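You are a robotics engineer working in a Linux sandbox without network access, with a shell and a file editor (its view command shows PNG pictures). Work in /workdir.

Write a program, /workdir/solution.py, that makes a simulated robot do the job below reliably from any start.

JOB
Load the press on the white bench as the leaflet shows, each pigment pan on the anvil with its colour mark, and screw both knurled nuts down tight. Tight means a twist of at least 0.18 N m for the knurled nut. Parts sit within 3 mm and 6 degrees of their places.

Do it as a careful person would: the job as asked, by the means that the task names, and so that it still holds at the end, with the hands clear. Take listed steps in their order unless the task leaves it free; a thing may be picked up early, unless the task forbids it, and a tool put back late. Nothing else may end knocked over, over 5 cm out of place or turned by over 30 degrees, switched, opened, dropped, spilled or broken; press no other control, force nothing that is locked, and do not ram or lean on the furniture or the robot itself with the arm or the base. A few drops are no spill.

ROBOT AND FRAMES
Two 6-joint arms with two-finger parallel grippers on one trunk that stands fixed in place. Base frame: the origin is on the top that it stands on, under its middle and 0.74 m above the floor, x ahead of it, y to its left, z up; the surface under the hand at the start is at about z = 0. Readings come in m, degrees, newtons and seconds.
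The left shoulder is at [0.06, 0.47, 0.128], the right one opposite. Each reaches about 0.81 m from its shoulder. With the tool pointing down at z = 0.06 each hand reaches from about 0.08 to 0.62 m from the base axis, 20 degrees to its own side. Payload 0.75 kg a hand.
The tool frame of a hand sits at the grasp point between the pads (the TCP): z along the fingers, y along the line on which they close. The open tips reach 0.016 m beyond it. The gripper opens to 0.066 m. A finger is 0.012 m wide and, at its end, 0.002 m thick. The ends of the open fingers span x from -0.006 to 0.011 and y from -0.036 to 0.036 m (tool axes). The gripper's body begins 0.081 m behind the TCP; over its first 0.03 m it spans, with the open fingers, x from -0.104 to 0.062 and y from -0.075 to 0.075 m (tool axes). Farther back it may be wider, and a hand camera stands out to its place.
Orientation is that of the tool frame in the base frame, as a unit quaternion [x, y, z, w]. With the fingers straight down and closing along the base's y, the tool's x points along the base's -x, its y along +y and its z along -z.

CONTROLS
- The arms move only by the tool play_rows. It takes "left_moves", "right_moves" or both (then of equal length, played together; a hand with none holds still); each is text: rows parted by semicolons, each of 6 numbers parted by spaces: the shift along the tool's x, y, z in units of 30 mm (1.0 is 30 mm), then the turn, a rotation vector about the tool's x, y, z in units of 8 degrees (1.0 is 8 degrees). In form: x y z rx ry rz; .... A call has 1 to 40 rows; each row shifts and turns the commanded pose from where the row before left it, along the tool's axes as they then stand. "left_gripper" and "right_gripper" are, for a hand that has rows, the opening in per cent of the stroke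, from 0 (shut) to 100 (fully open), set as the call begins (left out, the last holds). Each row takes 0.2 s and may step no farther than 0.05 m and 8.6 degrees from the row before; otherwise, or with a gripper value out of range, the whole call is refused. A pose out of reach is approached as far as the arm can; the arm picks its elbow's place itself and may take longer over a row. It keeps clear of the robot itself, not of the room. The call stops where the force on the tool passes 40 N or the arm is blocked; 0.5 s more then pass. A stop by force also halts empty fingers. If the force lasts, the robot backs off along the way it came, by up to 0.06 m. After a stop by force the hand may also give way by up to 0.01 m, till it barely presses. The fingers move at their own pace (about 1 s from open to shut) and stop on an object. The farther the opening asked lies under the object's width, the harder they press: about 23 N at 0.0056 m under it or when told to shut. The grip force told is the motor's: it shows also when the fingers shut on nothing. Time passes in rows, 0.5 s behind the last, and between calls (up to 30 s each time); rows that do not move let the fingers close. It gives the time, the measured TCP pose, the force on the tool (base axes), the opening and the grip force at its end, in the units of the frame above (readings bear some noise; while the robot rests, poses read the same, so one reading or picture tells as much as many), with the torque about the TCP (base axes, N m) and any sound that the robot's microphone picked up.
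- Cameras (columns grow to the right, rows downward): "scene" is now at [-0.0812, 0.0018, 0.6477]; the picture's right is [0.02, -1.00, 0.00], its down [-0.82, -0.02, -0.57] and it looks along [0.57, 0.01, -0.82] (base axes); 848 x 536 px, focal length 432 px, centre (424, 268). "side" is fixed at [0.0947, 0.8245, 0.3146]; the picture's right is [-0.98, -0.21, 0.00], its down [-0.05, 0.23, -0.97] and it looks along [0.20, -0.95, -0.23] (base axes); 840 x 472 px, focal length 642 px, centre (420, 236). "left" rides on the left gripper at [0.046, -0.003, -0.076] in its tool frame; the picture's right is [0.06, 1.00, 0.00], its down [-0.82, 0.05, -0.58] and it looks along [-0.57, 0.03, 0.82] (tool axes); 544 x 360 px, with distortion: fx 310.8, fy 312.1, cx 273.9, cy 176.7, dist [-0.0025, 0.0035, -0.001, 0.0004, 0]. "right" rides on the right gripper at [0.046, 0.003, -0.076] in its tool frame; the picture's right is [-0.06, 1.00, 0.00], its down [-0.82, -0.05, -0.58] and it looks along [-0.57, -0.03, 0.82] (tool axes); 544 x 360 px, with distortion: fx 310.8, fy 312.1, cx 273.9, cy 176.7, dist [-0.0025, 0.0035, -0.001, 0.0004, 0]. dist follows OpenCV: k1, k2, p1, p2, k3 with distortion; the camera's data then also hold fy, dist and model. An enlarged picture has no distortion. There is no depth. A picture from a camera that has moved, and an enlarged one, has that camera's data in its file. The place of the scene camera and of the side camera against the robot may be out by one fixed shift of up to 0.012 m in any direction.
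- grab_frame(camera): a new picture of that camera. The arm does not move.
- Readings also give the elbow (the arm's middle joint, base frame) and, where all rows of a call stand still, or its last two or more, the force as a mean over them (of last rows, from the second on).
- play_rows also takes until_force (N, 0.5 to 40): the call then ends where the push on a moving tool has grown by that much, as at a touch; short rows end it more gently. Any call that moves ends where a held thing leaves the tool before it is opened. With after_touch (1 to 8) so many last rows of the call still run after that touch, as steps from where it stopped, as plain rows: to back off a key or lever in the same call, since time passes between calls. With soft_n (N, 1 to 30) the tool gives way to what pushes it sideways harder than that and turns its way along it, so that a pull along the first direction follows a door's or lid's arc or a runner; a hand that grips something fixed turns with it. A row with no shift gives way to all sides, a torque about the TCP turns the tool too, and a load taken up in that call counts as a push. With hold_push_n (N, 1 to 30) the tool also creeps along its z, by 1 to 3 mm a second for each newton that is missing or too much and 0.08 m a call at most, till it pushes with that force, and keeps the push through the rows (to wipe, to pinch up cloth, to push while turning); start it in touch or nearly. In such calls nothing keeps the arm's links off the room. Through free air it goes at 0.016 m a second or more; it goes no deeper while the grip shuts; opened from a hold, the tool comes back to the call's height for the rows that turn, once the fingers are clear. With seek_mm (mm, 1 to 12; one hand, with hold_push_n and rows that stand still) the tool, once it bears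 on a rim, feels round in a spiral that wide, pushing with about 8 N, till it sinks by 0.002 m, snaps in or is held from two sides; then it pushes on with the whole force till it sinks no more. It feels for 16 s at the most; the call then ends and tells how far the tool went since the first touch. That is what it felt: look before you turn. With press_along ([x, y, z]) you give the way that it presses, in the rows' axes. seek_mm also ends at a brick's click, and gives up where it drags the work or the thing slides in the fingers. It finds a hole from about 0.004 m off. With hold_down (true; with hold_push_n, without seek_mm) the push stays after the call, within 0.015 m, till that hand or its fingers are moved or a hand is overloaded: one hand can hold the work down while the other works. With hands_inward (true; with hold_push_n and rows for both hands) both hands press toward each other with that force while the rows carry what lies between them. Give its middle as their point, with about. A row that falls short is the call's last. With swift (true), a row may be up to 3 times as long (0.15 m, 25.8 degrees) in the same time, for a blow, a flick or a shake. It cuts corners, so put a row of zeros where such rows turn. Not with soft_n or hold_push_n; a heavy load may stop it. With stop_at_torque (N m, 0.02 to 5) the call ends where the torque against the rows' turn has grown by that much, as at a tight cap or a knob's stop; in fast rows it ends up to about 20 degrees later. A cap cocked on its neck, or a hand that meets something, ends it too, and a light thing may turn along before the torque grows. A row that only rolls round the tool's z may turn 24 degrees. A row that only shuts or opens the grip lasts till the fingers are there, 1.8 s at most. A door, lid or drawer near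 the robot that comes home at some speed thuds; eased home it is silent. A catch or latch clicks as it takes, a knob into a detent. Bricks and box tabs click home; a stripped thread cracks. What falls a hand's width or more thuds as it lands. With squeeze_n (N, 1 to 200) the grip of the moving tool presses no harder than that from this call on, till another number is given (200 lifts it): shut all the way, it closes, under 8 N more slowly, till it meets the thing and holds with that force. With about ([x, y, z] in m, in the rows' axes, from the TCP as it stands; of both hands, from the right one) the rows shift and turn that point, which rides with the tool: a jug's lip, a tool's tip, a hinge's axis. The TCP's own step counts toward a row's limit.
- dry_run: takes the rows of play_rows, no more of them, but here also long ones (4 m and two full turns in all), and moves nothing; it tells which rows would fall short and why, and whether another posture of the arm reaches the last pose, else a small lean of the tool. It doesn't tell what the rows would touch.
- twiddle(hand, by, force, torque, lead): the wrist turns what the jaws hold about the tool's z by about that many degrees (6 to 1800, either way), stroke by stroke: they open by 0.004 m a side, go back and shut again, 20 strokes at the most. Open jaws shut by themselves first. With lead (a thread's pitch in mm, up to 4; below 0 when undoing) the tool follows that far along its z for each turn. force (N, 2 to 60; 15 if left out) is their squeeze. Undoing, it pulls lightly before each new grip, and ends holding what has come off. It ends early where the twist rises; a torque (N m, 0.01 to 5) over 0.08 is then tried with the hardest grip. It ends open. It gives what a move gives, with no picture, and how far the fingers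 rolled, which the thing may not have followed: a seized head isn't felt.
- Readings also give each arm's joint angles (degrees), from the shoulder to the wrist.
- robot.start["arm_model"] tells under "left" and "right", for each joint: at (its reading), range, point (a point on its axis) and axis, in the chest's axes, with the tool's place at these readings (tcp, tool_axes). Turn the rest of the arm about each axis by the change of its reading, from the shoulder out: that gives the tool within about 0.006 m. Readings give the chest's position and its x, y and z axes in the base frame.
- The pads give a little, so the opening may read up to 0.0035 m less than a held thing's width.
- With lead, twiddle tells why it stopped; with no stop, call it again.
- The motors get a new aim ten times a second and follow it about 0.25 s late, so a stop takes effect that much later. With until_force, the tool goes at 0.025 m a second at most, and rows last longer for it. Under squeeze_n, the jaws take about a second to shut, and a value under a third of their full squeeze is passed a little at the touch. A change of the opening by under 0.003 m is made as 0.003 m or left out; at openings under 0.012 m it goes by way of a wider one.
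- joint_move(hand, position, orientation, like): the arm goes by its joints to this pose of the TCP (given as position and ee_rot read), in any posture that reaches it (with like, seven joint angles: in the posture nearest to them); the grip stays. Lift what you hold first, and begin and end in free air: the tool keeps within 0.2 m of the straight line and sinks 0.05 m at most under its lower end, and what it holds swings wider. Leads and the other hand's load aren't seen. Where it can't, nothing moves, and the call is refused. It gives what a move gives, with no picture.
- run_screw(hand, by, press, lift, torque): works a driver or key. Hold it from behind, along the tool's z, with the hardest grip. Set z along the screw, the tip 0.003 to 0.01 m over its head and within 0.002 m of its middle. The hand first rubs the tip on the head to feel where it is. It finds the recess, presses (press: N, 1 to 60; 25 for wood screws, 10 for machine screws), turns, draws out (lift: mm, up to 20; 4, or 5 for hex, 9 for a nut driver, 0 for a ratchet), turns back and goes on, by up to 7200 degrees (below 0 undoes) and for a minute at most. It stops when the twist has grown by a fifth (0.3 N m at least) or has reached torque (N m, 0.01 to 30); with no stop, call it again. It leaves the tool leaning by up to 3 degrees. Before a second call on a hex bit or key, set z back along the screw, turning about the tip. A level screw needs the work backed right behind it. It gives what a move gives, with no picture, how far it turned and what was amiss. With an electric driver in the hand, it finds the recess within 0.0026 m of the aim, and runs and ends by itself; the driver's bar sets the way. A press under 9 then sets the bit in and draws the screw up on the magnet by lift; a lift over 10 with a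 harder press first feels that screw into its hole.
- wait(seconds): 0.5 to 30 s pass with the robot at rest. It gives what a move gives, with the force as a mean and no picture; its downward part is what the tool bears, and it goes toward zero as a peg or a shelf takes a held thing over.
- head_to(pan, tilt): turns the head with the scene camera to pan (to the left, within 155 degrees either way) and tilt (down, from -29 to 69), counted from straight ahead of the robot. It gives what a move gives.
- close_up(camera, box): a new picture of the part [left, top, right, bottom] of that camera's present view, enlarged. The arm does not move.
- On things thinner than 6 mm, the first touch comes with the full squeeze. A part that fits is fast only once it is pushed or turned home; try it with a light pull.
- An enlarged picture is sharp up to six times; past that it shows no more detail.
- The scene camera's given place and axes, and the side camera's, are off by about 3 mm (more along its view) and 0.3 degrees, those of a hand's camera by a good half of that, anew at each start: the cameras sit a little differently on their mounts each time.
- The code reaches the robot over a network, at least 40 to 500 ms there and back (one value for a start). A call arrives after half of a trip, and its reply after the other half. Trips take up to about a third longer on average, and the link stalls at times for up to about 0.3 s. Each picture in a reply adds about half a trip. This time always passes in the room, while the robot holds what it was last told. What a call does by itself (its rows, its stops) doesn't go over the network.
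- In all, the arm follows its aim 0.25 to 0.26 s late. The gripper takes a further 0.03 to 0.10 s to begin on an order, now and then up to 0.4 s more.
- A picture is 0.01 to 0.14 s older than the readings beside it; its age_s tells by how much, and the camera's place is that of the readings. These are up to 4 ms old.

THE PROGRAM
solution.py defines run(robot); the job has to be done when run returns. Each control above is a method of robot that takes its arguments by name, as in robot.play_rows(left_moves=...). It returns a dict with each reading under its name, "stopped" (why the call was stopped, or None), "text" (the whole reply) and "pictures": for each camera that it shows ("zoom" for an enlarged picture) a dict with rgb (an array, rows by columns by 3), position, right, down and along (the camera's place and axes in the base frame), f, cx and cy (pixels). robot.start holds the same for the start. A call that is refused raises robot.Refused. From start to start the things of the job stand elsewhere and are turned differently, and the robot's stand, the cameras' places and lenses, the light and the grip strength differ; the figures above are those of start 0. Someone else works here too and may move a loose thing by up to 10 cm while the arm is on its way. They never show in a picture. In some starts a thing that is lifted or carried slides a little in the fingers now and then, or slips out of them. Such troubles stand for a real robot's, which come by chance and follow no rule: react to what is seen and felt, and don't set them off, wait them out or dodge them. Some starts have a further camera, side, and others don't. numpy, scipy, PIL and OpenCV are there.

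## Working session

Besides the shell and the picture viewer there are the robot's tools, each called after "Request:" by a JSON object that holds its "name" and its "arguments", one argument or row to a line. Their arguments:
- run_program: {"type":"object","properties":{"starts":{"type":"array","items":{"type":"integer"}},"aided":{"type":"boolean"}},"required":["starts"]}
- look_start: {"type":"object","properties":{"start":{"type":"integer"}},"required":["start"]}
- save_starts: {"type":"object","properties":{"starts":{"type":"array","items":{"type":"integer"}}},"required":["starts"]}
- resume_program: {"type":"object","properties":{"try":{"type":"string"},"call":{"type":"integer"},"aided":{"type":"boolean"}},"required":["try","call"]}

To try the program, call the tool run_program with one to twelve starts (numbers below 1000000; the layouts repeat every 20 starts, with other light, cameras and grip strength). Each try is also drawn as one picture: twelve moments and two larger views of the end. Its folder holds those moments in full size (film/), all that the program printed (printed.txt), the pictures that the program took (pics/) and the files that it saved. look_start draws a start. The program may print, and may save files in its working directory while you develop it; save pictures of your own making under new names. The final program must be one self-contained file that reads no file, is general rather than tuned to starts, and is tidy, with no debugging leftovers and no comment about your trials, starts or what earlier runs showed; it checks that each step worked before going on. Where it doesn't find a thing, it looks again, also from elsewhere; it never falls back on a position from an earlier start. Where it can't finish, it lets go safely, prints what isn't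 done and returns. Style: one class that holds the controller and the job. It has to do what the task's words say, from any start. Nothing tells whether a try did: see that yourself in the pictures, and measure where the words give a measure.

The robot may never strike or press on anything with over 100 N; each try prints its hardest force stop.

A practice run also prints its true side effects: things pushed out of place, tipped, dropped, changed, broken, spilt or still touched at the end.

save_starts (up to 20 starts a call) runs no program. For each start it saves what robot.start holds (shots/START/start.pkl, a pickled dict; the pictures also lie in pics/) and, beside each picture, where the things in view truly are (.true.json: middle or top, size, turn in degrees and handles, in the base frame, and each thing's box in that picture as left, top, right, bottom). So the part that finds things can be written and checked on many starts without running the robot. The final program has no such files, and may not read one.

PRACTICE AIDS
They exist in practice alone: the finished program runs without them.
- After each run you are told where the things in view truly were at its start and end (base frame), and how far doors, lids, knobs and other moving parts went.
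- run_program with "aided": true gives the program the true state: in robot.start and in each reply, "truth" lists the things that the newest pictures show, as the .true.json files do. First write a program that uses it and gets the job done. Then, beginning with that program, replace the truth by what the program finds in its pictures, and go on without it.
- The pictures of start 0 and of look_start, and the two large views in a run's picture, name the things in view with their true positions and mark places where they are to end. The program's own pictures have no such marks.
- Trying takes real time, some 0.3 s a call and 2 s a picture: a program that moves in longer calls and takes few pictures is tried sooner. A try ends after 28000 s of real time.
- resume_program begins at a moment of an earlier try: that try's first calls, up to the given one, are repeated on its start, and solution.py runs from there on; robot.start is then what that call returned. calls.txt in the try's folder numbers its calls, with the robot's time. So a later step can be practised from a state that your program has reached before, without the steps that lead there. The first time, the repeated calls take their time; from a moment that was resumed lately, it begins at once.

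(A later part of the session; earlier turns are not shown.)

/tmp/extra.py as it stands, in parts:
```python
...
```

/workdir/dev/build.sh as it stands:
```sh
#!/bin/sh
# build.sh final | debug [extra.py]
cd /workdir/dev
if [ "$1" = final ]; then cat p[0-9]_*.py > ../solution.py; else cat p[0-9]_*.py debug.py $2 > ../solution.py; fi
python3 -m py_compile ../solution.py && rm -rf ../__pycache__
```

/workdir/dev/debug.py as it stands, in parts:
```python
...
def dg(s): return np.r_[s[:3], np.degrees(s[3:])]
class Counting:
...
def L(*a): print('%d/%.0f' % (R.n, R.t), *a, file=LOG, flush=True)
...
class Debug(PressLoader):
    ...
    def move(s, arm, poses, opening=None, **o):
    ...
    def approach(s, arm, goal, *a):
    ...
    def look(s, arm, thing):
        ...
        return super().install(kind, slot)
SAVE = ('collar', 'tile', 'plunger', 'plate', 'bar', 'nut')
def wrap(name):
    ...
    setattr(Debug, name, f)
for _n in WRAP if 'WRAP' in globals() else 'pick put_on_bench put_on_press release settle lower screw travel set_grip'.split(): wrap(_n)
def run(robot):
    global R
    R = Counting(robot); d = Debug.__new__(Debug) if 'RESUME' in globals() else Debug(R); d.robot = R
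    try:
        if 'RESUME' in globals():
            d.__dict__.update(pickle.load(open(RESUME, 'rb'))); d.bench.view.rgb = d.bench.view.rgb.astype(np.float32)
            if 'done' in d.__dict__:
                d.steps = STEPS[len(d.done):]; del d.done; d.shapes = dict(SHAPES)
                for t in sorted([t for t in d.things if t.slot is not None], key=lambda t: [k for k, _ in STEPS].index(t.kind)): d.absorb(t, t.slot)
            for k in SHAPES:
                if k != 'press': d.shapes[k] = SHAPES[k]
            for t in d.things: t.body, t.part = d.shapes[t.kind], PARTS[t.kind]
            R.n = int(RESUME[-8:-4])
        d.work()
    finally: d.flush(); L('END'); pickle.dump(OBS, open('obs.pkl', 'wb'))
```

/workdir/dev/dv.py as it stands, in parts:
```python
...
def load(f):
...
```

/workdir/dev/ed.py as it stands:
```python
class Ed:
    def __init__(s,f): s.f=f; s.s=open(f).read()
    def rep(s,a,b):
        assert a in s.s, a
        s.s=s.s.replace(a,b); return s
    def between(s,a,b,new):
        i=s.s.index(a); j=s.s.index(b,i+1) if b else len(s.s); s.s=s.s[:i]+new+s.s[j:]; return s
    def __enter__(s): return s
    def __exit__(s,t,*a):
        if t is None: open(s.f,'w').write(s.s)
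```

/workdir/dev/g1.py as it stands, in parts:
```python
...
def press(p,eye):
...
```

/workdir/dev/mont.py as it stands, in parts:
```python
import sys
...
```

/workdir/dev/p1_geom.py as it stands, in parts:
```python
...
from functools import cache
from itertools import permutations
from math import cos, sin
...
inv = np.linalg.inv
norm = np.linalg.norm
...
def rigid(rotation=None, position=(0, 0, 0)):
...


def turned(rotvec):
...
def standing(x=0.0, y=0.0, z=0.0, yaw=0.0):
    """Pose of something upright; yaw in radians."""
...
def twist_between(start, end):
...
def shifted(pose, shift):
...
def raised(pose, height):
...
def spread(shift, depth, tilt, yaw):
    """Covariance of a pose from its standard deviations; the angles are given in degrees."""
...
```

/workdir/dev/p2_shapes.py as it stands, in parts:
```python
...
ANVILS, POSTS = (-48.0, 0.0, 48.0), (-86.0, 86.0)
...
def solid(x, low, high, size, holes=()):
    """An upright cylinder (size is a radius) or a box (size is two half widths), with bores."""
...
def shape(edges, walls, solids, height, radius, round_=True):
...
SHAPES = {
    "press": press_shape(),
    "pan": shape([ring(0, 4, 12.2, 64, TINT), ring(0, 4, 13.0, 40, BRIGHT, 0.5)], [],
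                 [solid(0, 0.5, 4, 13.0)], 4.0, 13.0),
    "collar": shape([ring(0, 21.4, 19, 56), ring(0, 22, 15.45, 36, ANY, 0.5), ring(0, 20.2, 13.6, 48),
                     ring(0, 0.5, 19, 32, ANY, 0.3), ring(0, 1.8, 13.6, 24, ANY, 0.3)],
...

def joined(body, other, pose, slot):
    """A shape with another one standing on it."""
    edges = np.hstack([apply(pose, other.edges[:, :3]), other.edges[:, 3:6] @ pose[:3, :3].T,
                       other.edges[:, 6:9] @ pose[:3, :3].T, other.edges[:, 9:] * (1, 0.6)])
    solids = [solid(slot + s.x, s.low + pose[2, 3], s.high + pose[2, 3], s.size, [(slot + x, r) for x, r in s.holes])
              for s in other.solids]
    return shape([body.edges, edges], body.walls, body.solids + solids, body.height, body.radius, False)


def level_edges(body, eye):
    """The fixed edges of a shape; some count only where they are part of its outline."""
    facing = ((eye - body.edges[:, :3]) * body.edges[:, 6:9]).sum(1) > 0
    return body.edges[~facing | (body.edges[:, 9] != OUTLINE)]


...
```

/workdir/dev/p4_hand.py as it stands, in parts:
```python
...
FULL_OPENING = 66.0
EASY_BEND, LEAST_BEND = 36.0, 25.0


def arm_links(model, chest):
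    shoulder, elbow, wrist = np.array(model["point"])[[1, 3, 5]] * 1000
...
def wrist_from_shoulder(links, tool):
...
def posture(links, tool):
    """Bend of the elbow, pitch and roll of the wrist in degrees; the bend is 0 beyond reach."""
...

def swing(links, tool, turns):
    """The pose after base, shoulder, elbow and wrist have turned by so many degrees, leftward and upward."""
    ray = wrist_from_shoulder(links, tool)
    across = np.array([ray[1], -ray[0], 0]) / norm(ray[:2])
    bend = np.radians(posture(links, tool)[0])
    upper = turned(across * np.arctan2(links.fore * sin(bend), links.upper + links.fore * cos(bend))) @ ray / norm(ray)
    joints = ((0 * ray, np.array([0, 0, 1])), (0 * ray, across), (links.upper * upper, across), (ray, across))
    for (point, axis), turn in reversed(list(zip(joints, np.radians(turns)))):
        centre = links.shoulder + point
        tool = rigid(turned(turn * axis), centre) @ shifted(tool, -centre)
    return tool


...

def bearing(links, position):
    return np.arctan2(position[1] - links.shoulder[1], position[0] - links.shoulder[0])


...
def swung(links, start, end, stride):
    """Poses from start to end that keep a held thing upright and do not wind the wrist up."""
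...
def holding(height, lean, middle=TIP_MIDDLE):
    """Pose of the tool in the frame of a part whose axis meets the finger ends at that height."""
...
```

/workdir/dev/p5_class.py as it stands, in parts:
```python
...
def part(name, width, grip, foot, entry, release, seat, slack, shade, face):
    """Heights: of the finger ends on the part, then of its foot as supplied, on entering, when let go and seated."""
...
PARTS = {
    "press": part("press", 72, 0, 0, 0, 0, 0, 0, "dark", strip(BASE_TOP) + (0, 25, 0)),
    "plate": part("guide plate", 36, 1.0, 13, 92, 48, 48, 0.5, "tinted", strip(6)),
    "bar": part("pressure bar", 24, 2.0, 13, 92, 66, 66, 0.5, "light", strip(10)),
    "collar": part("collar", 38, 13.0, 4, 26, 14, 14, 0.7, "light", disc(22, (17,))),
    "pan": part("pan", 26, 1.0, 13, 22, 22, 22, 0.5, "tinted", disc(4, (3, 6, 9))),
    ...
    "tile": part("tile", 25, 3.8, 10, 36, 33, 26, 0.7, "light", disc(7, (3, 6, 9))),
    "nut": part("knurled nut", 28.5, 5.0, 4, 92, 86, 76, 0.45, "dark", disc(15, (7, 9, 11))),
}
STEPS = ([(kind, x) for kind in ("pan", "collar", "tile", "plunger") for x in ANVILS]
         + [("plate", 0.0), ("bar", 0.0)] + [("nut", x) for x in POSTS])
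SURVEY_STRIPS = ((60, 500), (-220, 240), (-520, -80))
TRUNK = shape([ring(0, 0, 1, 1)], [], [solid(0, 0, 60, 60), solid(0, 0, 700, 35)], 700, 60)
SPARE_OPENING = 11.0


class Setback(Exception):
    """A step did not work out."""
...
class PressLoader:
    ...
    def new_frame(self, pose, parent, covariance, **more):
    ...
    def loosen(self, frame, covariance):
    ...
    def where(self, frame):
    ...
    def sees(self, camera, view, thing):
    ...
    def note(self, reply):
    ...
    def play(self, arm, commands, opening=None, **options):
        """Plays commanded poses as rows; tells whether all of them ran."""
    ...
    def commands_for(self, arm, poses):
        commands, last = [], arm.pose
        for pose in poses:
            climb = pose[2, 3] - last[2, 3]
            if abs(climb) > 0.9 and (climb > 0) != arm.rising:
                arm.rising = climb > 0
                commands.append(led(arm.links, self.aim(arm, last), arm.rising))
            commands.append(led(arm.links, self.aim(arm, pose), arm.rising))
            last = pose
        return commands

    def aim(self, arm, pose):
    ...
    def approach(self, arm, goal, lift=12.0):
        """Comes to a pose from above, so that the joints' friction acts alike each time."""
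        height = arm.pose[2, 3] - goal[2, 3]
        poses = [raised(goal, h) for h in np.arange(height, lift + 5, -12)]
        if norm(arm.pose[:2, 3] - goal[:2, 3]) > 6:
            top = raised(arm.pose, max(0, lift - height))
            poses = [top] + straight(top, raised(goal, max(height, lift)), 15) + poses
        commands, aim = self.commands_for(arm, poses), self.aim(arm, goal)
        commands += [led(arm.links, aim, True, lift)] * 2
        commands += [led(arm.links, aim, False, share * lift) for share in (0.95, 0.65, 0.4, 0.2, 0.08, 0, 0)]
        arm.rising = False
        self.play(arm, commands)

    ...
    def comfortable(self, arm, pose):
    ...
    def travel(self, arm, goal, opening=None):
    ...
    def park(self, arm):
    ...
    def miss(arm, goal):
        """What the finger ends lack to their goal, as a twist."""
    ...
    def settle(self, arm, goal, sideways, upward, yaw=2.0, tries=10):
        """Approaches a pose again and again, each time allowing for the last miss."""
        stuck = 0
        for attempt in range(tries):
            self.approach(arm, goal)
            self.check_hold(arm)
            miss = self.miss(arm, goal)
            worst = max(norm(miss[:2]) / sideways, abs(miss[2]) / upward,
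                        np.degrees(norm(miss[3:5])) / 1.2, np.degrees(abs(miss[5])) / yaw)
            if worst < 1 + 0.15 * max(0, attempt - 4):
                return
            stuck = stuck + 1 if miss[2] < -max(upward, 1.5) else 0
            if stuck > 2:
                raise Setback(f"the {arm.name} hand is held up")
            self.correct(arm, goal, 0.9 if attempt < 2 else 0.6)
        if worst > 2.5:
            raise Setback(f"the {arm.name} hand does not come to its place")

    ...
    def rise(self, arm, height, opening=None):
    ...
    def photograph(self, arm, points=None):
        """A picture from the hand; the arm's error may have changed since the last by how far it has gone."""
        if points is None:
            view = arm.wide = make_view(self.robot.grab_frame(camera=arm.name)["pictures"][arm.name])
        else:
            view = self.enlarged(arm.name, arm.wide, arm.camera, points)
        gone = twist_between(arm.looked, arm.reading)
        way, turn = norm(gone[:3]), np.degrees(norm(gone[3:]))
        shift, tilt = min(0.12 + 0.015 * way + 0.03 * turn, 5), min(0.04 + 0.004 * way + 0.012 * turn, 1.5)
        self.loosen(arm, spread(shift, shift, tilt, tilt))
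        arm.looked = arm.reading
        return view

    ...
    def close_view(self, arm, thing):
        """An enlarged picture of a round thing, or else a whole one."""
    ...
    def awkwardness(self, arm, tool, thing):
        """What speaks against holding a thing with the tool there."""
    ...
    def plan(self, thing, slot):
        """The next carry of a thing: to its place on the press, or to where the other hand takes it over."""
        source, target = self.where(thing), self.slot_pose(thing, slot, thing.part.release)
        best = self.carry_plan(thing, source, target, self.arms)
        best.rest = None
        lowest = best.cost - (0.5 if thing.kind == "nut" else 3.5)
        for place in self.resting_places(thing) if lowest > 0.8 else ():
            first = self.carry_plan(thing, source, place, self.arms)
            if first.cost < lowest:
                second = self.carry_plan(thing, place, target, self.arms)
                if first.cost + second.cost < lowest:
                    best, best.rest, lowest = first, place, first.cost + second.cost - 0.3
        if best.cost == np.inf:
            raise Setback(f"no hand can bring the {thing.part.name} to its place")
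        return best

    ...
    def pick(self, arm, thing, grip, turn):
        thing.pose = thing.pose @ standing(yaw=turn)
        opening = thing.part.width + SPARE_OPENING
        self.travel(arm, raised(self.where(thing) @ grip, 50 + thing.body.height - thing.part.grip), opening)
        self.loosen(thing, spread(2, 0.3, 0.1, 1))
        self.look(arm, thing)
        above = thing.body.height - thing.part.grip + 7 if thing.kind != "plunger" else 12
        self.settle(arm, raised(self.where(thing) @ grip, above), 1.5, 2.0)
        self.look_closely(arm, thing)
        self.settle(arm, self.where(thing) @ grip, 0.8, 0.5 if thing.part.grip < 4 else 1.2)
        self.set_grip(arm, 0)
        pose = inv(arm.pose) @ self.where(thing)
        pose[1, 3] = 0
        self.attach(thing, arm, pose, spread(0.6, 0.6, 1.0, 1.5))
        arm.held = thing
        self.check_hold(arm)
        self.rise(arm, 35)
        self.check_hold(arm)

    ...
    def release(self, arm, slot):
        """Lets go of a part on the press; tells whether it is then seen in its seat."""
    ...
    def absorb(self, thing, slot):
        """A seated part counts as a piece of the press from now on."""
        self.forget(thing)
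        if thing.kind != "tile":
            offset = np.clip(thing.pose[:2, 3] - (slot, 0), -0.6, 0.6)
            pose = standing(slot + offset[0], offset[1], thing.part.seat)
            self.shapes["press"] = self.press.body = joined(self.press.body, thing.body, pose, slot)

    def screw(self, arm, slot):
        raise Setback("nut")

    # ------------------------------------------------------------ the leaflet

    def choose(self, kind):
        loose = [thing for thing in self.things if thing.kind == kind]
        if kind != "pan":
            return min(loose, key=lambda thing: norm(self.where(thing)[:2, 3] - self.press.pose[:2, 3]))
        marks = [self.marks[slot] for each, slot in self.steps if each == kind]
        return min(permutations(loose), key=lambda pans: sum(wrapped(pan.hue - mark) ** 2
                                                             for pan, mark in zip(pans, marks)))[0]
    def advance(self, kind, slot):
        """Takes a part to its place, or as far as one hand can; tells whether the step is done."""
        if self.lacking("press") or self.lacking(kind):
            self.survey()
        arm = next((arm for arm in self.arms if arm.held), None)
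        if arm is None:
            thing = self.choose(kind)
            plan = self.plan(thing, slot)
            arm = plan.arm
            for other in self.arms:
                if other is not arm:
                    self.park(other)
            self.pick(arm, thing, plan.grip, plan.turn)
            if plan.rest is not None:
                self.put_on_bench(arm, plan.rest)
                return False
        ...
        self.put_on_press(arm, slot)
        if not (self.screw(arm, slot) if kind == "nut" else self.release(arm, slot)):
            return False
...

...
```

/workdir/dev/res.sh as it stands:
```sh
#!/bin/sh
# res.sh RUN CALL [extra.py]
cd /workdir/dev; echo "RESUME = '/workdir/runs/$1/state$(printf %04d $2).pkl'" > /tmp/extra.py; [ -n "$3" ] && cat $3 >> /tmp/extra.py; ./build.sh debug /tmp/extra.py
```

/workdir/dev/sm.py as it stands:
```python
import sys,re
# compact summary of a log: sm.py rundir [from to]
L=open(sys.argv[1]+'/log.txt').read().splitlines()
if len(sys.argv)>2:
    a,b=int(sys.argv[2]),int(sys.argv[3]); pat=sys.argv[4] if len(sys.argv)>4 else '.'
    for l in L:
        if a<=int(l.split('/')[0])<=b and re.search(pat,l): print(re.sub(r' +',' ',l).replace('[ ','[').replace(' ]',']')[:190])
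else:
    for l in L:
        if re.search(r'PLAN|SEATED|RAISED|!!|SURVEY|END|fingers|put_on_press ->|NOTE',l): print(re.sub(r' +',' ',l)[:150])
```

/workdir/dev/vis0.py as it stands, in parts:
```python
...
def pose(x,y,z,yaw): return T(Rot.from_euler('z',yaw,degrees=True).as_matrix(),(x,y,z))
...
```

```bash
cd /workdir/dev; cat > /tmp/e.py <<'EOF'
import sys; sys.path.insert(0,'/workdir/dev')
from ed import Ed
with Ed('p2_shapes.py') as e:
    e.between('def joined(', 'def level_edges', '''def joined(body, other, x, z):
    """A shape with another one standing on it."""
    edges = other.edges * np.r_[np.ones(10), 0.6] + np.r_[x, 0, z, np.zeros(8)]
    solids = [solid(x + s.x, z + s.low, z + s.high, s.size, [(x + at, r) for at, r in s.holes]) for s in other.solids]
    return shape([body.edges, edges], body.walls, body.solids + solids, body.height, body.radius, False)


''')
with Ed('p4_hand.py') as e:
    e.between('def swing(', 'def bearing(', '''def joint_angles(links, tool):
    """The angles of base, shoulder, elbow and wrist in degrees, counted leftward and upward."""
    ray, bend = wrist_from_shoulder(links, tool), np.radians(posture(links, tool)[0])
    shoulder = np.arctan2(ray[2], norm(ray[:2])) + np.arctan2(links.fore * sin(bend), links.upper + links.fore * cos(bend))
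    pitch = np.arctan2(tool[2, 2], tool[:2, 2] @ ray[:2] / norm(ray[:2]))
    return np.degrees([np.arctan2(ray[1], ray[0]), shoulder, -bend, pitch - shoulder + bend])


def swing(links, tool, turns):
    """The pose after these four joints have turned by so many degrees."""
    base, shoulder = np.radians(joint_angles(links, tool)[:2])
    across = np.array([sin(base), -cos(base), 0])
    elbow = links.upper * np.array([cos(shoulder) * cos(base), cos(shoulder) * sin(base), sin(shoulder)])
    joints = ((0, np.array([0, 0, 1])), (0, across), (elbow, across), (wrist_from_shoulder(links, tool), across))
    for (point, axis), turn in reversed(list(zip(joints, np.radians(turns)))):
        centre = links.shoulder + point
        tool = rigid(turned(turn * axis), centre) @ shifted(tool, -centre)
    return tool


def led(links, tool, ways, lift=0.0):
    """The command for a pose, or for a lift above it, that leads the joints against friction on their ways."""
    reach = norm(tool[:2, 3] - links.shoulder[:2])
    ahead, back = np.array([(0.2, 0.0055 * max(reach - 230, 0), 0.5, 0.0), (-0.15, -0.45, -0.2, -0.2)])
    lead = (ahead + back) / 2 + ways * (ahead - back) / 2
    return swing(links, tool, lead + np.degrees(lift / (reach + 260)) * LIFT)


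''')
    e.rep('''EASY_BEND, LEAST_BEND = 36.0, 25.0
''','''EASY_BEND, LEAST_BEND = 36.0, 25.0
LIFT = np.array([0.3, 1, 1, -2])
UP, DOWN = np.sign(LIFT), -np.sign(LIFT)
''')
with Ed('p5_class.py') as e:
    e.rep('''commands.append(led(arm.links, self.aim(arm, last), arm.rising))''','''commands.append(led(arm.links, self.aim(arm, last), UP if arm.rising else DOWN))''')
    e.rep('''commands.append(led(arm.links, self.aim(arm, pose), arm.rising))''','''commands.append(led(arm.links, self.aim(arm, pose), UP if arm.rising else DOWN))''')
    e.rep('aim, True, lift','aim, UP, lift'); e.rep('aim, False, share','aim, DOWN, share')
    e.rep('0.9 if attempt < 2 else 0.6','max(0.9 - 0.25 * attempt, 0.35)')
    e.rep('''self.where(thing) @ grip, 0.8, 0.5 if thing.part.grip < 4 else 1.2)''','''self.where(thing) @ grip, 1.1, 0.6 if thing.kind in ("pan", "tile") else 1.1)''')
    e.rep('''        shift, tilt = min(0.12 + 0.015 * way + 0.03 * turn, 5), min(0.04 + 0.004 * way + 0.012 * turn, 1.5)
        self.loosen(arm, spread(shift, shift, tilt, tilt))''','''        shift, tilt = min(0.12 + 0.012 * way + 0.025 * turn, 3), min(0.04 + 0.003 * way + 0.008 * turn, 0.9)
        self.loosen(arm, spread(shift, 0.7 * shift, tilt, 0.7 * tilt))''')
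    e.between('''        if thing.kind != "tile":
            offset''', '    # ------------------------------------------------------------ the leaflet', '''        if thing.kind not in ("tile", "nut"):
            self.shapes["press"] = self.press.body = joined(self.press.body, thing.body, slot, thing.part.seat)

    # ------------------------------------------------------------ screwing

    def stroke_plan(self, nut):
        """The hand and its poses on a nut for a stroke that is long and comfortable."""
        best, centre = Record(cost=np.inf), self.press.pose @ standing(nut.pose[0, 3], 0, NUT_SEAT)
        for lean, half, arm in product((0, 8, 16, 24), (80, 60, 45, 30), self.arms):
            yaws = bearing(arm.links, centre[:3, 3]) + np.radians(np.linspace(half, -half, int(half / 3.6) + 1))
            poses = [standing(*centre[:3, 3], yaw) @ holding(5.0, lean, 1.0) for yaw in yaws]
            cost = (lean / 8) ** 2 / 2 + 160 / half
            if cost < best.cost:
                cost += max(self.awkwardness(arm, poses[k], nut) for k in (0, len(poses) // 2, -1))
            if cost < best.cost:
                best = Record(cost=cost, arm=arm, poses=[inv(self.press.pose) @ pose for pose in poses], turn=2 * half)
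        if best.cost == np.inf:
            raise Setback("no hand can turn the nut")
        return best

    def sweep(self, arm, poses, opening, **options):
        """Sets the grip, then turns the hand through poses on the press; tells whether it got through."""
        aims = [self.aim(arm, self.press.pose @ pose) for pose in poses]
        ways = np.clip(np.diff([joint_angles(arm.links, aim) for aim in aims], axis=0) / 0.15, -1, 1)
        commands = [led(arm.links, aim, way) for aim, way in zip(aims, ways)] + [led(arm.links, aims[-1], 0)]
        return self.play(arm, [led(arm.links, aims[0], 0)] * 4 + commands, opening, **options)

    def tighten(self, slot):
        raise Setback("nut")

''')
    e.rep('''        if not (self.screw(arm, slot) if kind == "nut" else self.release(arm, slot)):''','''        if not self.release(arm, slot):''')
    e.rep('''        arm = next((arm for arm in self.arms if arm.held), None)''','''        if kind == "tighten":
            return self.tighten(slot)
        arm = next((arm for arm in self.arms if arm.held), None)''')
    e.rep('''         + [("plate", 0.0), ("bar", 0.0)] + [("nut", x) for x in POSTS])''','''         + [("plate", 0.0), ("bar", 0.0)] + [(kind, x) for x in POSTS for kind in ("nut", "tighten")]
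         + [("tighten", POSTS[0])])''')
    e.rep('28.5, 5.0, 4, 92, 86, 76,','28.5, 5.0, 4, 92, 84, 84,')
    e.rep('SPARE_OPENING = 11.0','SPARE_OPENING = 11.0\nNUT_SEAT = 76.0')
    e.rep('(0.5 if thing.kind == "nut" else 3.5)','3.5')
with Ed('p1_geom.py') as e:
    e.rep('import permutations','import permutations, product')
with Ed('debug.py') as e:
    e.rep("'bar', 'nut')","'bar', 'nut', 'tighten')"); e.rep('lower screw travel','lower tighten travel')
    e.rep("            for k in SHAPES:\n","""            d.steps = STEPS[STEPS.index(d.steps[0]):] if len(d.steps) > 1 else d.steps
            d.shapes['press'] = SHAPES['press']
            for k, x in STEPS[:len(STEPS) - len(d.steps)]:
                if k not in ('tile', 'nut', 'tighten'): d.shapes['press'] = joined(d.shapes['press'], SHAPES[k], x, PARTS[k].seat)
            for k in SHAPES:\n""")
EOF
python3 /tmp/e.py
cat > /tmp/x2.py <<'EOF'
def _t(s, slot):
    nut = s.new_frame(standing(slot, 0, 84), s.press, spread(0.5, 3, 1, 1), kind='nut', body=SHAPES['nut'], part=PARTS['nut'], confirmed=False)
    s.things.append(nut)
    plan = s.stroke_plan(nut); arm = plan.arm; L('NOTE plan', arm.name, plan.turn, plan.cost)
    op = 39.5
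    s.travel(arm, raised(s.press.pose @ plan.poses[0], 40), op); s.look(arm, s.press)
    s.settle(arm, s.press.pose @ plan.poses[0], 1, 1)
    def rep(tag, pose):
        r = R.last; L('NOTE', tag, dg(s.miss(arm, s.press.pose @ pose)), 'F', np.array(r[arm.name + '_force']), 'T', r[arm.name + '_ft_torque'][2], 'w%.1f' % arm.opening, r['stopped'])
    def see():
        s.loosen(nut, spread(0.1, 0.5, 0.1, 1)); s.look(arm, s.press); s.sees(arm.camera, s.close_view(arm, nut), nut); L('NOTE    nut', nut.pose[:3, 3], 'err', dg(twist_between(arm.reading, arm.pose)))
    stops = 0
    for k in range(24):
        if k % 3 == 0: see()
        ok = s.sweep(arm, plan.poses, 0, stop_at_torque=0.3); rep('fw%d' % k, plan.poses[-1])
        if k in (0, 6): see()
        n = int(np.argmin([abs(s.miss(arm, s.press.pose @ p)[5]) for p in plan.poses]))
        s.sweep(arm, plan.poses[max(n, 1)::-1], op)
        if k % 3 == 0: rep('bk', plan.poses[0])
        stops += not ok
        if stops > 2: break
    see(); s.rise(arm, 40); s.look(arm, s.press)
    raise Setback('stop')
Debug.tighten = _t
EOF
./res.sh 017_start5 455 /tmp/x2.py
```

```text
(no output)
```

Request:
{"name": "resume_program", "arguments": {
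  "try": "runs/017_start5",
  "call": 455
}}

```text
start 5: the program ran to its end; ended at 1297 s after 133 calls; force stops 0; side effects: none; picture: runs/018_start5/film.png
truly, at the start (base frame, m): three pan press middle [0.22, 0.0, 0.046], turned -17.0 degrees; pan of loose green pigment middle [0.266, 0.186, 0.015], turned -88.0 degrees; die collar middle [0.342, 0.332, 0.015], turned -88.0 degrees; pressing tile middle [0.422, 0.335, 0.014], turned -88.0 degrees; brass plunger middle [0.262, -0.19, 0.021], turned -90.0 degrees; pan of loose purple pigment middle [0.262, 0.33, 0.015], turned -88.0 degrees; die collar middle [0.344, 0.26, 0.015], turned -88.0 degrees; pressing tile middle [0.424, 0.263, 0.014], turned -88.0 degrees; brass plunger middle [0.262, -0.25, 0.021], turned -90.0 degrees; pan of loose orange pigment middle [0.264, 0.258, 0.015], turned -88.0 degrees; die collar middle [0.346, 0.188, 0.015], turned -88.0 degrees; pressing tile middle [0.426, 0.191, 0.014], turned -88.0 degrees; brass plunger middle [0.262, -0.31, 0.021], turned -90.0 degrees; guide plate middle [0.379, -0.25, 0.022], turned -90.0 degrees; pressure bar middle [0.447, -0.25, 0.018], turned -90.0 degrees; knurled nut middle [0.315, -0.21, 0.012], turned -90.0 degrees
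truly, at the end (base frame, m): three pan press middle [0.207, 0.001, 0.046], turned -15.0 degrees; die collar middle [0.254, -0.011, 0.025], turned -73.0 degrees; brass plunger middle [0.162, 0.013, 0.049], turned 15.0 degrees; die collar middle [0.207, 0.001, 0.025], turned -44.0 degrees; brass plunger middle [0.208, 0.001, 0.049], turned -137.0 degrees; die collar middle [0.162, 0.014, 0.025], turned -59.0 degrees; brass plunger middle [0.254, -0.012, 0.049], turned -136.0 degrees; guide plate middle [0.208, 0.001, 0.057], turned 164.0 degrees; pressure bar middle [0.207, 0.001, 0.071], turned 164.0 degrees; knurled nut middle [0.124, 0.024, 0.083], turned 17.0 degrees; knurled nut middle [0.315, -0.29, 0.012], turned -90.0 degrees; right press part tray middle [0.357, -0.25, 0.007], turned -90.0 degrees; left press part tray middle [0.349, 0.26, 0.007], turned -88.0 degrees
Not finished: no hand can turn the nut
```

```bash
cd /workdir; python3 dev/sm.py runs/018_start5 455 700 'NOTE|see press|SEATED|lower ->|PLAN|RAISED|!!' | cut -c1-150 | head -90
```

```text
455/0 PLAN nut -86.0 right cost 0.3 lean 0 rest None 0.0s
467/907 see press ok 0.76/118/11 [-2.2 -4.7 6.8 -1.5 0.7 0.1] sd [4.3 4.5 2.8 1.1 1.1 0.9]
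472/916 see press NO 0.53/121/71 [-0.5 2.4 -5.2 2.4 -0.4 -0.3] sd [0.7 0.6 1. 0.3 0.3 0.2]
472/916 see press ok 0.55/123/47 [-0.6 2.7 -4.9 2.7 -0.4 -0.3] sd [6. 6. 2.2 0.3 0.3 3.]
482/937 lower -> 0.2
485/941 see press NO 0.64/126/104 [1.1 -0.6 5.7 1.7 -0.3 -0.1] sd [0.5 0.4 0.8 0.2 0.2 0.2]
485/941 see press ok 0.65/133/27 [-4.4 -1. 6.7 1.5 0.5 0.2] sd [6. 6. 2.1 0.2 0.2 3.]
486/941 SEATED nut False [3.9 1.9 -3.5] tilt 10.9
486/941 PLAN nut -86.0 left cost 0.6 lean 0 rest None 0.1s
489/953 see press ok 0.67/250/16 [1.6 -0.1 -6.6 0.1 0.3 -0.9] sd [1.9 2. 1.5 0.6 0.6 0.5]
493/959 see press ok 0.61/280/16 [1. 1.4 -1.1 0.1 -0.8 0.] sd [0.6 0.4 0.8 0.3 0.3 0.2]
501/976 see press ok 0.63/173/3 [2.7 0.6 -0.5 0.2 0.4 0.2] sd [2.4 2.4 1.7 0.6 0.6 0.4]
505/982 see press ok 0.67/125/2 [-0.3 0.8 0.2 -0.1 0.2 0.2] sd [0.8 0.7 0.9 0.3 0.3 0.2]
513/997 lower -> 0.0
516/1000 see press ok 0.69/137/3 [-0.7 -0.1 1. -0.5 -0. -0.1] sd [0.6 0.5 0.6 0.2 0.2 0.1]
517/1000 SEATED nut True [-0.3 0.2 0.2] tilt 0.6
523/1008 NOTE plan right 160 2.794485344627076
525/1018 see press ok 0.63/37/28 [3.2 -0.9 -8.1 -2.4 -0.2 0.2] sd [3. 3.1 2.2 0.8 0.8 0.6]
528/1025 see press ok 0.63/46/4 [0.8 0.1 0.4 -0.1 -0.1 -0.3] sd [0.6 0.6 1.1 0.3 0.4 0.2]
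529/1025 NOTE nut [-85.7 0. 85.2] err [-7.5 3.6 2.4 0. -1.7 -2.1]
530/1032 NOTE fw0 [-0.1 0. -1. 0.1 0.3 -0.5] F [0.5 4.1 0.7] T -0.01 w25.7 None
531/1032 see press ok 0.79/121/2 [0. 0.1 2.6 0.3 -0.8 -0.4] sd [3.4 3.5 2.6 0.9 0.9 0.6]
532/1032 NOTE nut [-85.5 -0.1 85.] err [-7.2 3.8 1.8 -0.2 -0.9 -1.8]
533/1039 NOTE bk [-0.8 -0.5 -0.3 0.1 -0.4 0.3] F [0.8 4.4 0.3] T -0.02 w39.7 None
534/1046 NOTE fw1 [0.9 -0.2 -0. 0.4 -0.2 -0.6] F [0.5 6.8 0.8] T 0.05 w27.6 None
536/1060 NOTE fw2 [0.6 -0.6 -2.5 0.2 -0.2 -0.6] F [-2.2 -14.1 0.6] T 0.04 w25.7 None
538/1067 see press ok 0.62/48/1 [-1.5 0.4 -1.2 -0.6 0.4 0.] sd [3.4 3.5 2.6 0.9 0.9 0.6]
539/1067 NOTE nut [-85.1 -0.2 84.7] err [-7.5 2.7 2.4 -0. -1.7 -1.8]
540/1077 NOTE fw3 [0.4 -1.5 -3.2 0.3 -0.2 -0.6] F [-2.1 -9.9 -0.7] T 0.06 w27.9 None
541/1084 NOTE bk [-2.4 -3.6 -4.2 -0.3 0.1 0.6] F [0.6 2.5 1.7] T 0.0 w39.7 None
542/1094 NOTE fw4 [0.9 -1.7 -3.1 0.3 -0.1 -0.5] F [-1.3 -9.8 -0.2] T 0.05 w25.7 None
544/1110 NOTE fw5 [-0.3 -2.6 -3.5 0.4 -0. -0.5] F [0.2 -4.4 3.8] T 0.02 w27.9 None
546/1117 see press ok 0.67/46/41 [-0.1 1.2 -0.6 -0.2 -0. -0.8] sd [0.3 0.3 0.5 0.2 0.2 0.2]
547/1117 NOTE nut [-85.1 -0.7 84.9] err [-7.7 1.7 2.7 -0.2 -1.7 -1.5]
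548/1127 NOTE fw6 [0.6 -3.2 -2.8 0.4 -0.2 -0.6] F [-1.8 -6.6 1.5] T 0.02 w25.7 None
549/1127 see press ok 0.82/120/9 [-0.5 1.4 3. -0.1 -0.8 -1.6] sd [3.4 3.5 2.6 0.9 0.9 0.6]
550/1127 NOTE nut [-85.4 -0.8 82.6] err [-6.5 -2.4 2.4 0.1 -0.4 -0.1]
551/1134 NOTE bk [-0. -4.9 -1.8 0.2 0.1 0.] F [-1.2 -5.5 -0.9] T -0.01 w39.7 None
552/1143 NOTE fw7 [-5.7 -2.2 -0.9 0.9 0.1 -0.1] F [-0.1 -9.6 0.9] T 0.06 w27.9 None
554/1158 NOTE fw8 [-4.5 -3.4 -0.3 0.9 -0. -0.2] F [-1.1 -15.8 0.] T 0.09 w26.0 None
556/1164 see press ok 0.78/45/9 [-0.3 1.5 -3.5 -0.5 1. -1.4] sd [3.4 3.5 2.6 0.9 0.9 0.6]
557/1164 NOTE nut [-85.3 -0.7 82.1] err [-9.5 -6.2 4.9 0.4 -1.5 1.3]
558/1171 NOTE fw9 [-2.2 -4.1 -3.8 0.8 -0.1 -0.6] F [-0.5 -3.7 8.] T 0.06 w27.9 None
559/1178 NOTE bk [0.4 -9. -2.2 -0.1 0.1 0.] F [-1.3 -7.3 -0.4] T -0.04 w40.0 None
560/1185 NOTE fw10 [-2.9 -4.9 -1.5 0.8 -0.1 -0.6] F [-1.6 -10.6 3.3] T 0.13 w26.0 None
562/1200 NOTE fw11 [-2.7 -6. -0. 0.9 -0.1 -0.4] F [-0.7 -13.8 2.4] T 0.08 w27.9 None
564/1206 see press NO 0.35/45/86 [-1.8 -0.7 2.4 -1.2 0.1 -1.3] sd [0.4 0.4 0.6 0.2 0.2 0.2]
564/1206 see press ok 0.72/46/3 [-1. 2.9 3.2 -0. -0.1 -1.9] sd [6. 6. 2.1 0.2 0.2 3.]
565/1206 NOTE nut [-85.2 -0.7 80.5] err [-9.2 -6.3 4.1 0.4 -1.4 1.3]
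566/1214 NOTE fw12 [-1.1 -7.7 2.5 0.9 -0.1 -0.3] F [-1.3 -7.3 0.8] T 0.03 w25.7 None
567/1220 NOTE bk [-3.7 -9.6 1.4 0.3 -0.1 0.2] F [-1. -10.9 -2.4] T -0.05 w39.7 None
568/1228 NOTE fw13 [-1.3 -8.8 1.9 0.8 -0.2 -0.3] F [0.9 2.5 4.4] T 0.02 w27.9 None
570/1244 NOTE fw14 [-2.6 -9.2 1.9 0.8 -0.1 -2.6] F [0.8 0. 2.6] T 0.4 w25.7 None
572/1250 see press NO 0.19/42/62 [-0.4 1.1 -0.4 1.7 0.2 -0.9] sd [0.3 0.4 0.5 0.2 0.2 0.1]
572/1250 see press ok 0.61/56/7 [-1.9 5.9 -1.2 -0.2 0.6 -3.2] sd [6. 6. 2.1 0.2 0.2 3.]
573/1250 NOTE nut [-85.3 -0.7 79.8] err [-9.4 -6.4 3.8 0.4 -1.7 1.3]
574/1254 !! play_rows stopped in row 10 (right hand): the torque grew by the amount asked; the commanded pose is now the measured one {}
574/1254 NOTE fw15 [-4.6 -9.1 -1.9 -0. -0.4 -133.7] F [0.5 8.1 1.7] T -0.4 w26.0 stopped in row 10 (right hand): the torque grew by the amount asked; 
575/1257 NOTE bk [0.8 -1.9 3.2 -0.3 -0.7 -2.1] F [3.9 21.3 0.1] T -0.01 w39.7 None
576/1264 !! play_rows stopped in row 18 (right hand): the held thing left the tool; the commanded pose is now the measured one {}
576/1264 NOTE fw16 [1.4 -1.4 -2. -1.4 0.3 -77.7] F [-0.4 0.2 1.9] T 0.0 w0.0 stopped in row 18 (right hand): the held thing left the tool; the command
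578/1276 NOTE fw17 [0.9 -2. -2.4 -0.7 -0.5 -0.6] F [0.3 -0.2 -2.1] T 0.05 w0.0 None
580/1283 see press NO 0.16/21/83 [1.6 -0.3 0.9 -2.2 1.2 0.] sd [0.5 0.6 0.6 0.2 0.2 0.2]
580/1283 see press NO 0.36/36/38 [-20.9 -18.4 2.1 0.4 0.3 11.] sd [6. 6. 2.1 0.2 0.2 3.]
581/1283 see press NO 0.29/54/31 [-7.7 -15.5 1.6 0.8 0.6 10.8] sd [6. 6. 2.1 0.2 0.2 3.]
588/1295 see press ok 0.67/396/2z [0.3 0.1 -0.9 0.3 -0.3 0.] sd [10.2 10.2 1.1 0.2 0.2 3.]
```

```bash
cd /workdir/dev
cat > /tmp/x3.py <<'EOF'
def run(robot):
    global R
    R = Counting(robot); d = Debug(R); arm = d.arms[1]; d.park(d.arms[0])
    d.press = Record(pose=np.eye(4))
    for lean, half, pos in ((0, 80, (138, 26, 130)), (16, 45, (200, 90, 130))):
        yaws = bearing(arm.links, pos) + np.radians(np.linspace(half, -half, int(half / 3.6) + 1))
        poses = [standing(*pos, yaw) @ holding(5.0, lean, 1.0) for yaw in yaws]
        d.move(arm, swung(arm.links, arm.pose, raised(poses[0], 20), 30), 40); d.settle(arm, poses[0], 1, 1)
        def rep(tag, pose): L('NOTE', tag, dg(d.miss(arm, pose)), 'F', np.array(R.last['right_force']), R.last['right_ft_torque'][2])
        for opt in ({}, dict(stop_at_torque=0.3)):
            for k in range(5):
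                d.sweep(arm, poses, 40, **opt)
                if k % 2 == 0: rep('fw %s' % len(opt), poses[-1])
                d.sweep(arm, poses[::-1], 40)
                if k % 2 == 0: rep('   bk', poses[0])
        for a, b in ((0, 4), (3, 7), (6, 10), (9, 13)):
            d.sweep(arm, poses[a:b], 40); rep('part', poses[b - 1])
EOF
./build.sh debug /tmp/x3.py
```

```text
(no output)
```

Request:
{"name": "run_program", "arguments": {
  "starts": [5]
}}

```text
start 5: the program ran to its end; ended at 297 s after 58 calls; force stops 0; side effects: none; picture: runs/019_start5/film.png
truly, at the start (base frame, m): three pan press middle [0.22, 0.0, 0.046], turned -17.0 degrees; pan of loose green pigment middle [0.266, 0.186, 0.015], turned -88.0 degrees; die collar middle [0.342, 0.332, 0.015], turned -88.0 degrees; pressing tile middle [0.422, 0.335, 0.014], turned -88.0 degrees; brass plunger middle [0.262, -0.19, 0.021], turned -90.0 degrees; pan of loose purple pigment middle [0.262, 0.33, 0.015], turned -88.0 degrees; die collar middle [0.344, 0.26, 0.015], turned -88.0 degrees; pressing tile middle [0.424, 0.263, 0.014], turned -88.0 degrees; brass plunger middle [0.262, -0.25, 0.021], turned -90.0 degrees; pan of loose orange pigment middle [0.264, 0.258, 0.015], turned -88.0 degrees; die collar middle [0.346, 0.188, 0.015], turned -88.0 degrees; pressing tile middle [0.426, 0.191, 0.014], turned -88.0 degrees; brass plunger middle [0.262, -0.31, 0.021], turned -90.0 degrees; guide plate middle [0.379, -0.25, 0.022], turned -90.0 degrees; pressure bar middle [0.447, -0.25, 0.018], turned -90.0 degrees; knurled nut middle [0.315, -0.21, 0.012], turned -90.0 degrees
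truly, at the end (base frame, m): three pan press middle [0.22, 0.0, 0.046], turned -17.0 degrees; pan of loose green pigment middle [0.266, 0.186, 0.015], turned -88.0 degrees; die collar middle [0.342, 0.332, 0.015], turned -88.0 degrees; pressing tile middle [0.422, 0.335, 0.014], turned -88.0 degrees; brass plunger middle [0.262, -0.19, 0.021], turned -90.0 degrees; pan of loose purple pigment middle [0.262, 0.33, 0.015], turned -88.0 degrees; die collar middle [0.344, 0.26, 0.015], turned -88.0 degrees; pressing tile middle [0.424, 0.263, 0.014], turned -88.0 degrees; brass plunger middle [0.262, -0.25, 0.021], turned -90.0 degrees; pan of loose orange pigment middle [0.264, 0.258, 0.015], turned -88.0 degrees; die collar middle [0.346, 0.188, 0.015], turned -88.0 degrees; pressing tile middle [0.426, 0.191, 0.014], turned -88.0 degrees; brass plunger middle [0.262, -0.31, 0.021], turned -90.0 degrees; guide plate middle [0.379, -0.25, 0.022], turned -90.0 degrees; pressure bar middle [0.447, -0.25, 0.018], turned -90.0 degrees; knurled nut middle [0.315, -0.21, 0.012], turned -90.0 degrees
```

```bash
cd /workdir; python3 dev/sm.py $(ls -d runs/* | tail -1) 0 700 'NOTE|!!' | cut -c1-150
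```

```text
7/25 NOTE fw 0 [1.9 -1.4 -3. -0.5 0.1 -0.5] F [0.1 4.1 0.4] -0.02
8/31 NOTE bk [-0. -1.2 -2.2 -0.6 -0. 0.5] F [1.8 11.6 4.] 0.02
11/50 NOTE fw 0 [2. -0.5 -0.7 -0.2 -0. -0.2] F [-2.6 -9.6 -3.8] -0.01
12/56 NOTE bk [-0.8 -0.6 -0.5 -0.4 0.2 0.3] F [-0.5 -1.4 -1.9] -0.02
15/74 NOTE fw 0 [1.3 -0.9 -0.3 -0.5 0.1 -0.2] F [2.1 8.8 3.] 0.02
16/80 NOTE bk [-0.6 -0.3 -0.8 -0.5 0.1 0.4] F [-0.4 -2.1 0.2] -0.01
17/88 NOTE fw 1 [1.4 -0.3 0.3 -0.3 -0. -0.4] F [0.1 1.3 1.1] 0.0
18/94 NOTE bk [-0.5 0.5 0.6 -0.4 -0.1 0.4] F [-1.1 -5.1 -2.5] -0.03
21/113 NOTE fw 1 [1.1 -0.5 1.8 -0.5 0.2 -0.4] F [1.3 7.8 2.5] -0.02
22/119 NOTE bk [-0.5 0.5 3.1 -0.3 0.2 0.4] F [1.9 12.3 3.5] -0.02
25/139 NOTE fw 1 [1.3 -0.5 2.3 -0.6 0.2 -0.4] F [2.2 10.5 4.2] 0.01
26/145 NOTE bk [-0.5 0.2 3.6 -0.4 0.2 0.4] F [2.2 10.9 4.3] -0.05
27/148 NOTE part [-0.1 1.1 2. -0.4 0.2 -0.3] F [0.1 3.9 1.8] -0.03
28/150 NOTE part [0.1 0.9 2.1 -0.5 0.2 -0.6] F [-1. 2. 2.4] -0.01
29/152 NOTE part [0.2 -0.2 0.4 -0.7 0.4 0.] F [-0.8 -1.9 -0.3] 0.0
30/154 NOTE part [0.7 -0. 0.8 -0.6 0.3 -0.4] F [0.8 7.3 3.2] 0.03
35/172 NOTE fw 0 [-2. 0.3 -10. -1.4 -0.2 0.1] F [-3.1 -20.2 -5.4] 0.05
36/177 NOTE bk [-0. -1.6 -9. -0.9 0.5 0.] F [-5.3 -14.5 -4.9] -0.06
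39/194 NOTE fw 0 [-2.2 -0.6 -10.5 -1.1 -0.1 -0.1] F [-3.9 -19.3 -4.6] 0.08
40/199 NOTE bk [-0.4 -2.1 -10.3 -1.1 0.5 0.2] F [-6.3 -17.2 -4.8] -0.06
43/216 NOTE fw 0 [-1.8 -2.1 -11.1 -1.1 0.1 -0.1] F [-3. -20.4 -6.6] 0.07
44/222 NOTE bk [-0. -2.7 -10.1 -0.8 0.6 0.2] F [-6.5 -17.5 -5.7] -0.08
45/229 NOTE fw 1 [-3.6 -3. -10.6 -1. -0.2 0.] F [-1.8 -13.9 -3.3] 0.09
46/235 NOTE bk [0.3 -4.4 -11.1 -0.8 0.5 0.2] F [-7.3 -19.4 -5.4] -0.11
49/255 NOTE fw 1 [-3.2 -5.2 -11.6 -1.1 -0.1 0.1] F [-3.2 -20. -6.5] 0.09
50/260 NOTE bk [0.5 -5.8 -11.9 -1. 0.7 -0.] F [-7. -20.1 -5.1] -0.08
53/281 NOTE fw 1 [-3.4 -6.5 -12.4 -0.9 -0.3 -0.3] F [-3.3 -20.1 -5.3] 0.09
54/286 NOTE bk [0.2 -6.9 -11.9 -0.9 0.6 -0.1] F [-6.7 -18.8 -5.6] -0.04
55/289 NOTE part [-4.1 -6.7 2.6 0.4 -0.1 -0.2] F [7.9 24.5 2.8] 0.07
56/292 NOTE part [-3.2 -7.4 -6. -0.4 0. 0.2] F [3.9 13.1 4.4] 0.02
57/294 NOTE part [-2.9 -6.5 -9.4 -0.6 0.2 -0.2] F [-2.7 -15.7 -5.6] 0.07
58/297 NOTE part [-3.4 -6.3 -12.4 -1. 0.1 0.] F [-2.4 -14.2 -3.6] 0.01
```

```bash
cd /workdir/dev; cat > /tmp/x3.py <<'EOF'
def run(robot):
    global R
    R = Counting(robot); d = Debug(R); arm = d.arms[1]; d.park(d.arms[0])
    d.press = Record(pose=np.eye(4))
    lean, half, pos = 16, 45, (200, 40, 130)
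    yaws = bearing(arm.links, pos) + np.radians(np.linspace(half, -half, int(half / 3.6) + 1))
    poses = [standing(*pos, yaw) @ holding(5.0, lean, 1.0) for yaw in yaws]
    d.move(arm, swung(arm.links, arm.pose, raised(poses[0], 20), 30), 40); d.settle(arm, poses[0], 1, 1)
    def rep(tag):
        d.approach(arm, poses[0]); L('NOTE', tag, dg(d.miss(arm, poses[0])), 'F', np.array(R.last['right_force']))
    rep('start')
    for k in range(3): d.note(R.play_rows(right_moves='0.004 0 0 0 0 0;' * 39 + '-0.156 0 0 0 0 0'))
    rep('tiny x')
    for k in range(3): d.note(R.play_rows(right_moves='0 0 0 0 0 0.004;' * 39 + '0 0 0 0 0 -0.156'))
    rep('tiny rz')
    for k in range(6):
        d.note(R.play_rows(right_moves='0.5 0 0 0 0 0')); d.note(R.play_rows(right_moves='-0.1 0 0 0 0 0;' * 5 + '0 0 0 0 0 0'))
    rep('abrupt')
    for k in range(6):
        d.move(arm, poses); d.move(arm, poses[::-1])
    rep('plain arcs')
    for k in range(6):
        d.move(arm, poses + poses[::-1])
    rep('plain arcs, one call')
    for k in range(6):
        d.sweep(arm, poses, None); d.sweep(arm, poses[::-1], None)
    rep('sweeps')
    print(R.last['text'])
EOF
./build.sh debug /tmp/x3.py
```

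```text
(no output)
```

Request:
{"name": "run_program", "arguments": {
  "starts": [5]
}}

```text
start 5: the program ran to its end; ended at 323 s after 66 calls; force stops 0; side effects: none; picture: runs/020_start5/film.png
truly, at the start (base frame, m): three pan press middle [0.22, 0.0, 0.046], turned -17.0 degrees; pan of loose green pigment middle [0.266, 0.186, 0.015], turned -88.0 degrees; die collar middle [0.342, 0.332, 0.015], turned -88.0 degrees; pressing tile middle [0.422, 0.335, 0.014], turned -88.0 degrees; brass plunger middle [0.262, -0.19, 0.021], turned -90.0 degrees; pan of loose purple pigment middle [0.262, 0.33, 0.015], turned -88.0 degrees; die collar middle [0.344, 0.26, 0.015], turned -88.0 degrees; pressing tile middle [0.424, 0.263, 0.014], turned -88.0 degrees; brass plunger middle [0.262, -0.25, 0.021], turned -90.0 degrees; pan of loose orange pigment middle [0.264, 0.258, 0.015], turned -88.0 degrees; die collar middle [0.346, 0.188, 0.015], turned -88.0 degrees; pressing tile middle [0.426, 0.191, 0.014], turned -88.0 degrees; brass plunger middle [0.262, -0.31, 0.021], turned -90.0 degrees; guide plate middle [0.379, -0.25, 0.022], turned -90.0 degrees; pressure bar middle [0.447, -0.25, 0.018], turned -90.0 degrees; knurled nut middle [0.315, -0.21, 0.012], turned -90.0 degrees
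truly, at the end (base frame, m): three pan press middle [0.22, 0.0, 0.046], turned -17.0 degrees; pan of loose green pigment middle [0.266, 0.186, 0.015], turned -88.0 degrees; die collar middle [0.342, 0.332, 0.015], turned -88.0 degrees; pressing tile middle [0.422, 0.335, 0.014], turned -88.0 degrees; brass plunger middle [0.262, -0.19, 0.021], turned -90.0 degrees; pan of loose purple pigment middle [0.262, 0.33, 0.015], turned -88.0 degrees; die collar middle [0.344, 0.26, 0.015], turned -88.0 degrees; pressing tile middle [0.424, 0.263, 0.014], turned -88.0 degrees; brass plunger middle [0.262, -0.25, 0.021], turned -90.0 degrees; pan of loose orange pigment middle [0.264, 0.258, 0.015], turned -88.0 degrees; die collar middle [0.346, 0.188, 0.015], turned -88.0 degrees; pressing tile middle [0.426, 0.191, 0.014], turned -88.0 degrees; brass plunger middle [0.262, -0.31, 0.021], turned -90.0 degrees; guide plate middle [0.379, -0.25, 0.022], turned -90.0 degrees; pressure bar middle [0.447, -0.25, 0.018], turned -90.0 degrees; knurled nut middle [0.315, -0.21, 0.012], turned -90.0 degrees
time_s: 323.3
left_position: [0.261, 0.3889, 0.2385]
left_ee_rot: [0.192, 0.981, -0.003, -0.005]
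left_force: [-0.3, 0.3, -0.3]
left_ft_torque: [0.01, 0.0, 0.03]
left_grip_width: 0.066
left_gripper_force: 0.1
left_joint angles: [21.6, -26.6, 0.0, 113.6, 0.4, 93.5, -0.5]
left_elbow: [-0.0149, 0.5001, 0.4231]
right_position: [0.2001, 0.0409, 0.1548]
right_ee_rot: [0.86, -0.491, -0.117, -0.071]
right_force: [-0.3, -0.4, 4.0]
right_ft_torque: [-0.33, 0.02, 0.07]
right_grip_width: 0.04
right_gripper_force: 0.0
right_joint angles: [70.3, 28.0, 0.0, 65.4, 12.0, 76.4, -52.1]
right_elbow: [0.1252, -0.2882, 0.365]
right joints allow a turn about the tool's z of: [220.0, -120.0]
chest position: [0.0, 0.0, 0.1279]
chest axes: [[1.0, 0.0, 0.0], [0.0, 1.0, 0.0], [0.0, 0.0, 1.0]]
head pan, tilt: [4.5, 61.1]
```

```bash
cd /workdir; python3 dev/sm.py $(ls -d runs/* | tail -1) 0 700 'NOTE|!!' | cut -c1-150
```

```text
6/18 NOTE start [0.7 -0.4 -0.5 -0.2 -0.1 0.] F [0.4 1.6 4.]
10/47 NOTE tiny x [1.4 -2.1 -0.4 0.1 -0. 0.] F [0.2 1.2 5.3]
14/75 NOTE tiny rz [1.7 -2.3 -0.3 0.3 0. -0.1] F [-0.7 -2. 4.2]
27/94 NOTE abrupt [1.4 -2.5 0.3 0.4 0. -0.3] F [-2.2 -7.5 0.5]
40/169 NOTE plain arcs [2.4 -0.9 0.2 0.4 0.5 -0.9] F [-0.4 -3.7 2.4]
53/243 NOTE plain arcs, one call [2.6 -0.6 0.2 0.3 0.6 -0.8] F [-1.9 -4.6 2.3]
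66/323 NOTE sweeps [0.9 -2.8 -3.5 0. 0.5 -0.8] F [-0.3 -0.4 4.]
```

```bash
cd /workdir; cat dev/truth.py; python3 - <<'EOF'
import json,glob
d=json.load(open('shots/5/pics/000_scene.true.json'))
L=d if isinstance(d,list) else d.get('things',d)
print([ (t['name'] if isinstance(t,dict) else t) for t in L])
EOF
python3 dev/mont.py /tmp/m.png 5 390 $(for i in $(seq 0 19); do echo shots/$i/pics/000_scene.png; done)
```

```text
import json,glob,numpy as np,pickle
def truth(n):
    T=[]
    for f in sorted(glob.glob(f'/workdir/shots/{n%20}/pics/*.true.json')):
        d=json.load(open(f))
        for t in (d if isinstance(d,list) else d['things']):
            if not any(u['name']==t['name'] and u['centre']==t['centre'] for u in T): T.append(t)
    return T
['three pan press', 'pan of loose green pigment', 'die collar', 'pressing tile', 'brass plunger', 'pan of loose purple pigment', 'die collar', 'pressing tile', 'brass plunger', 'pan of loose orange pigment', 'die collar', 'pressing tile', 'brass plunger', 'guide plate', 'pressure bar', 'knurled nut']
```

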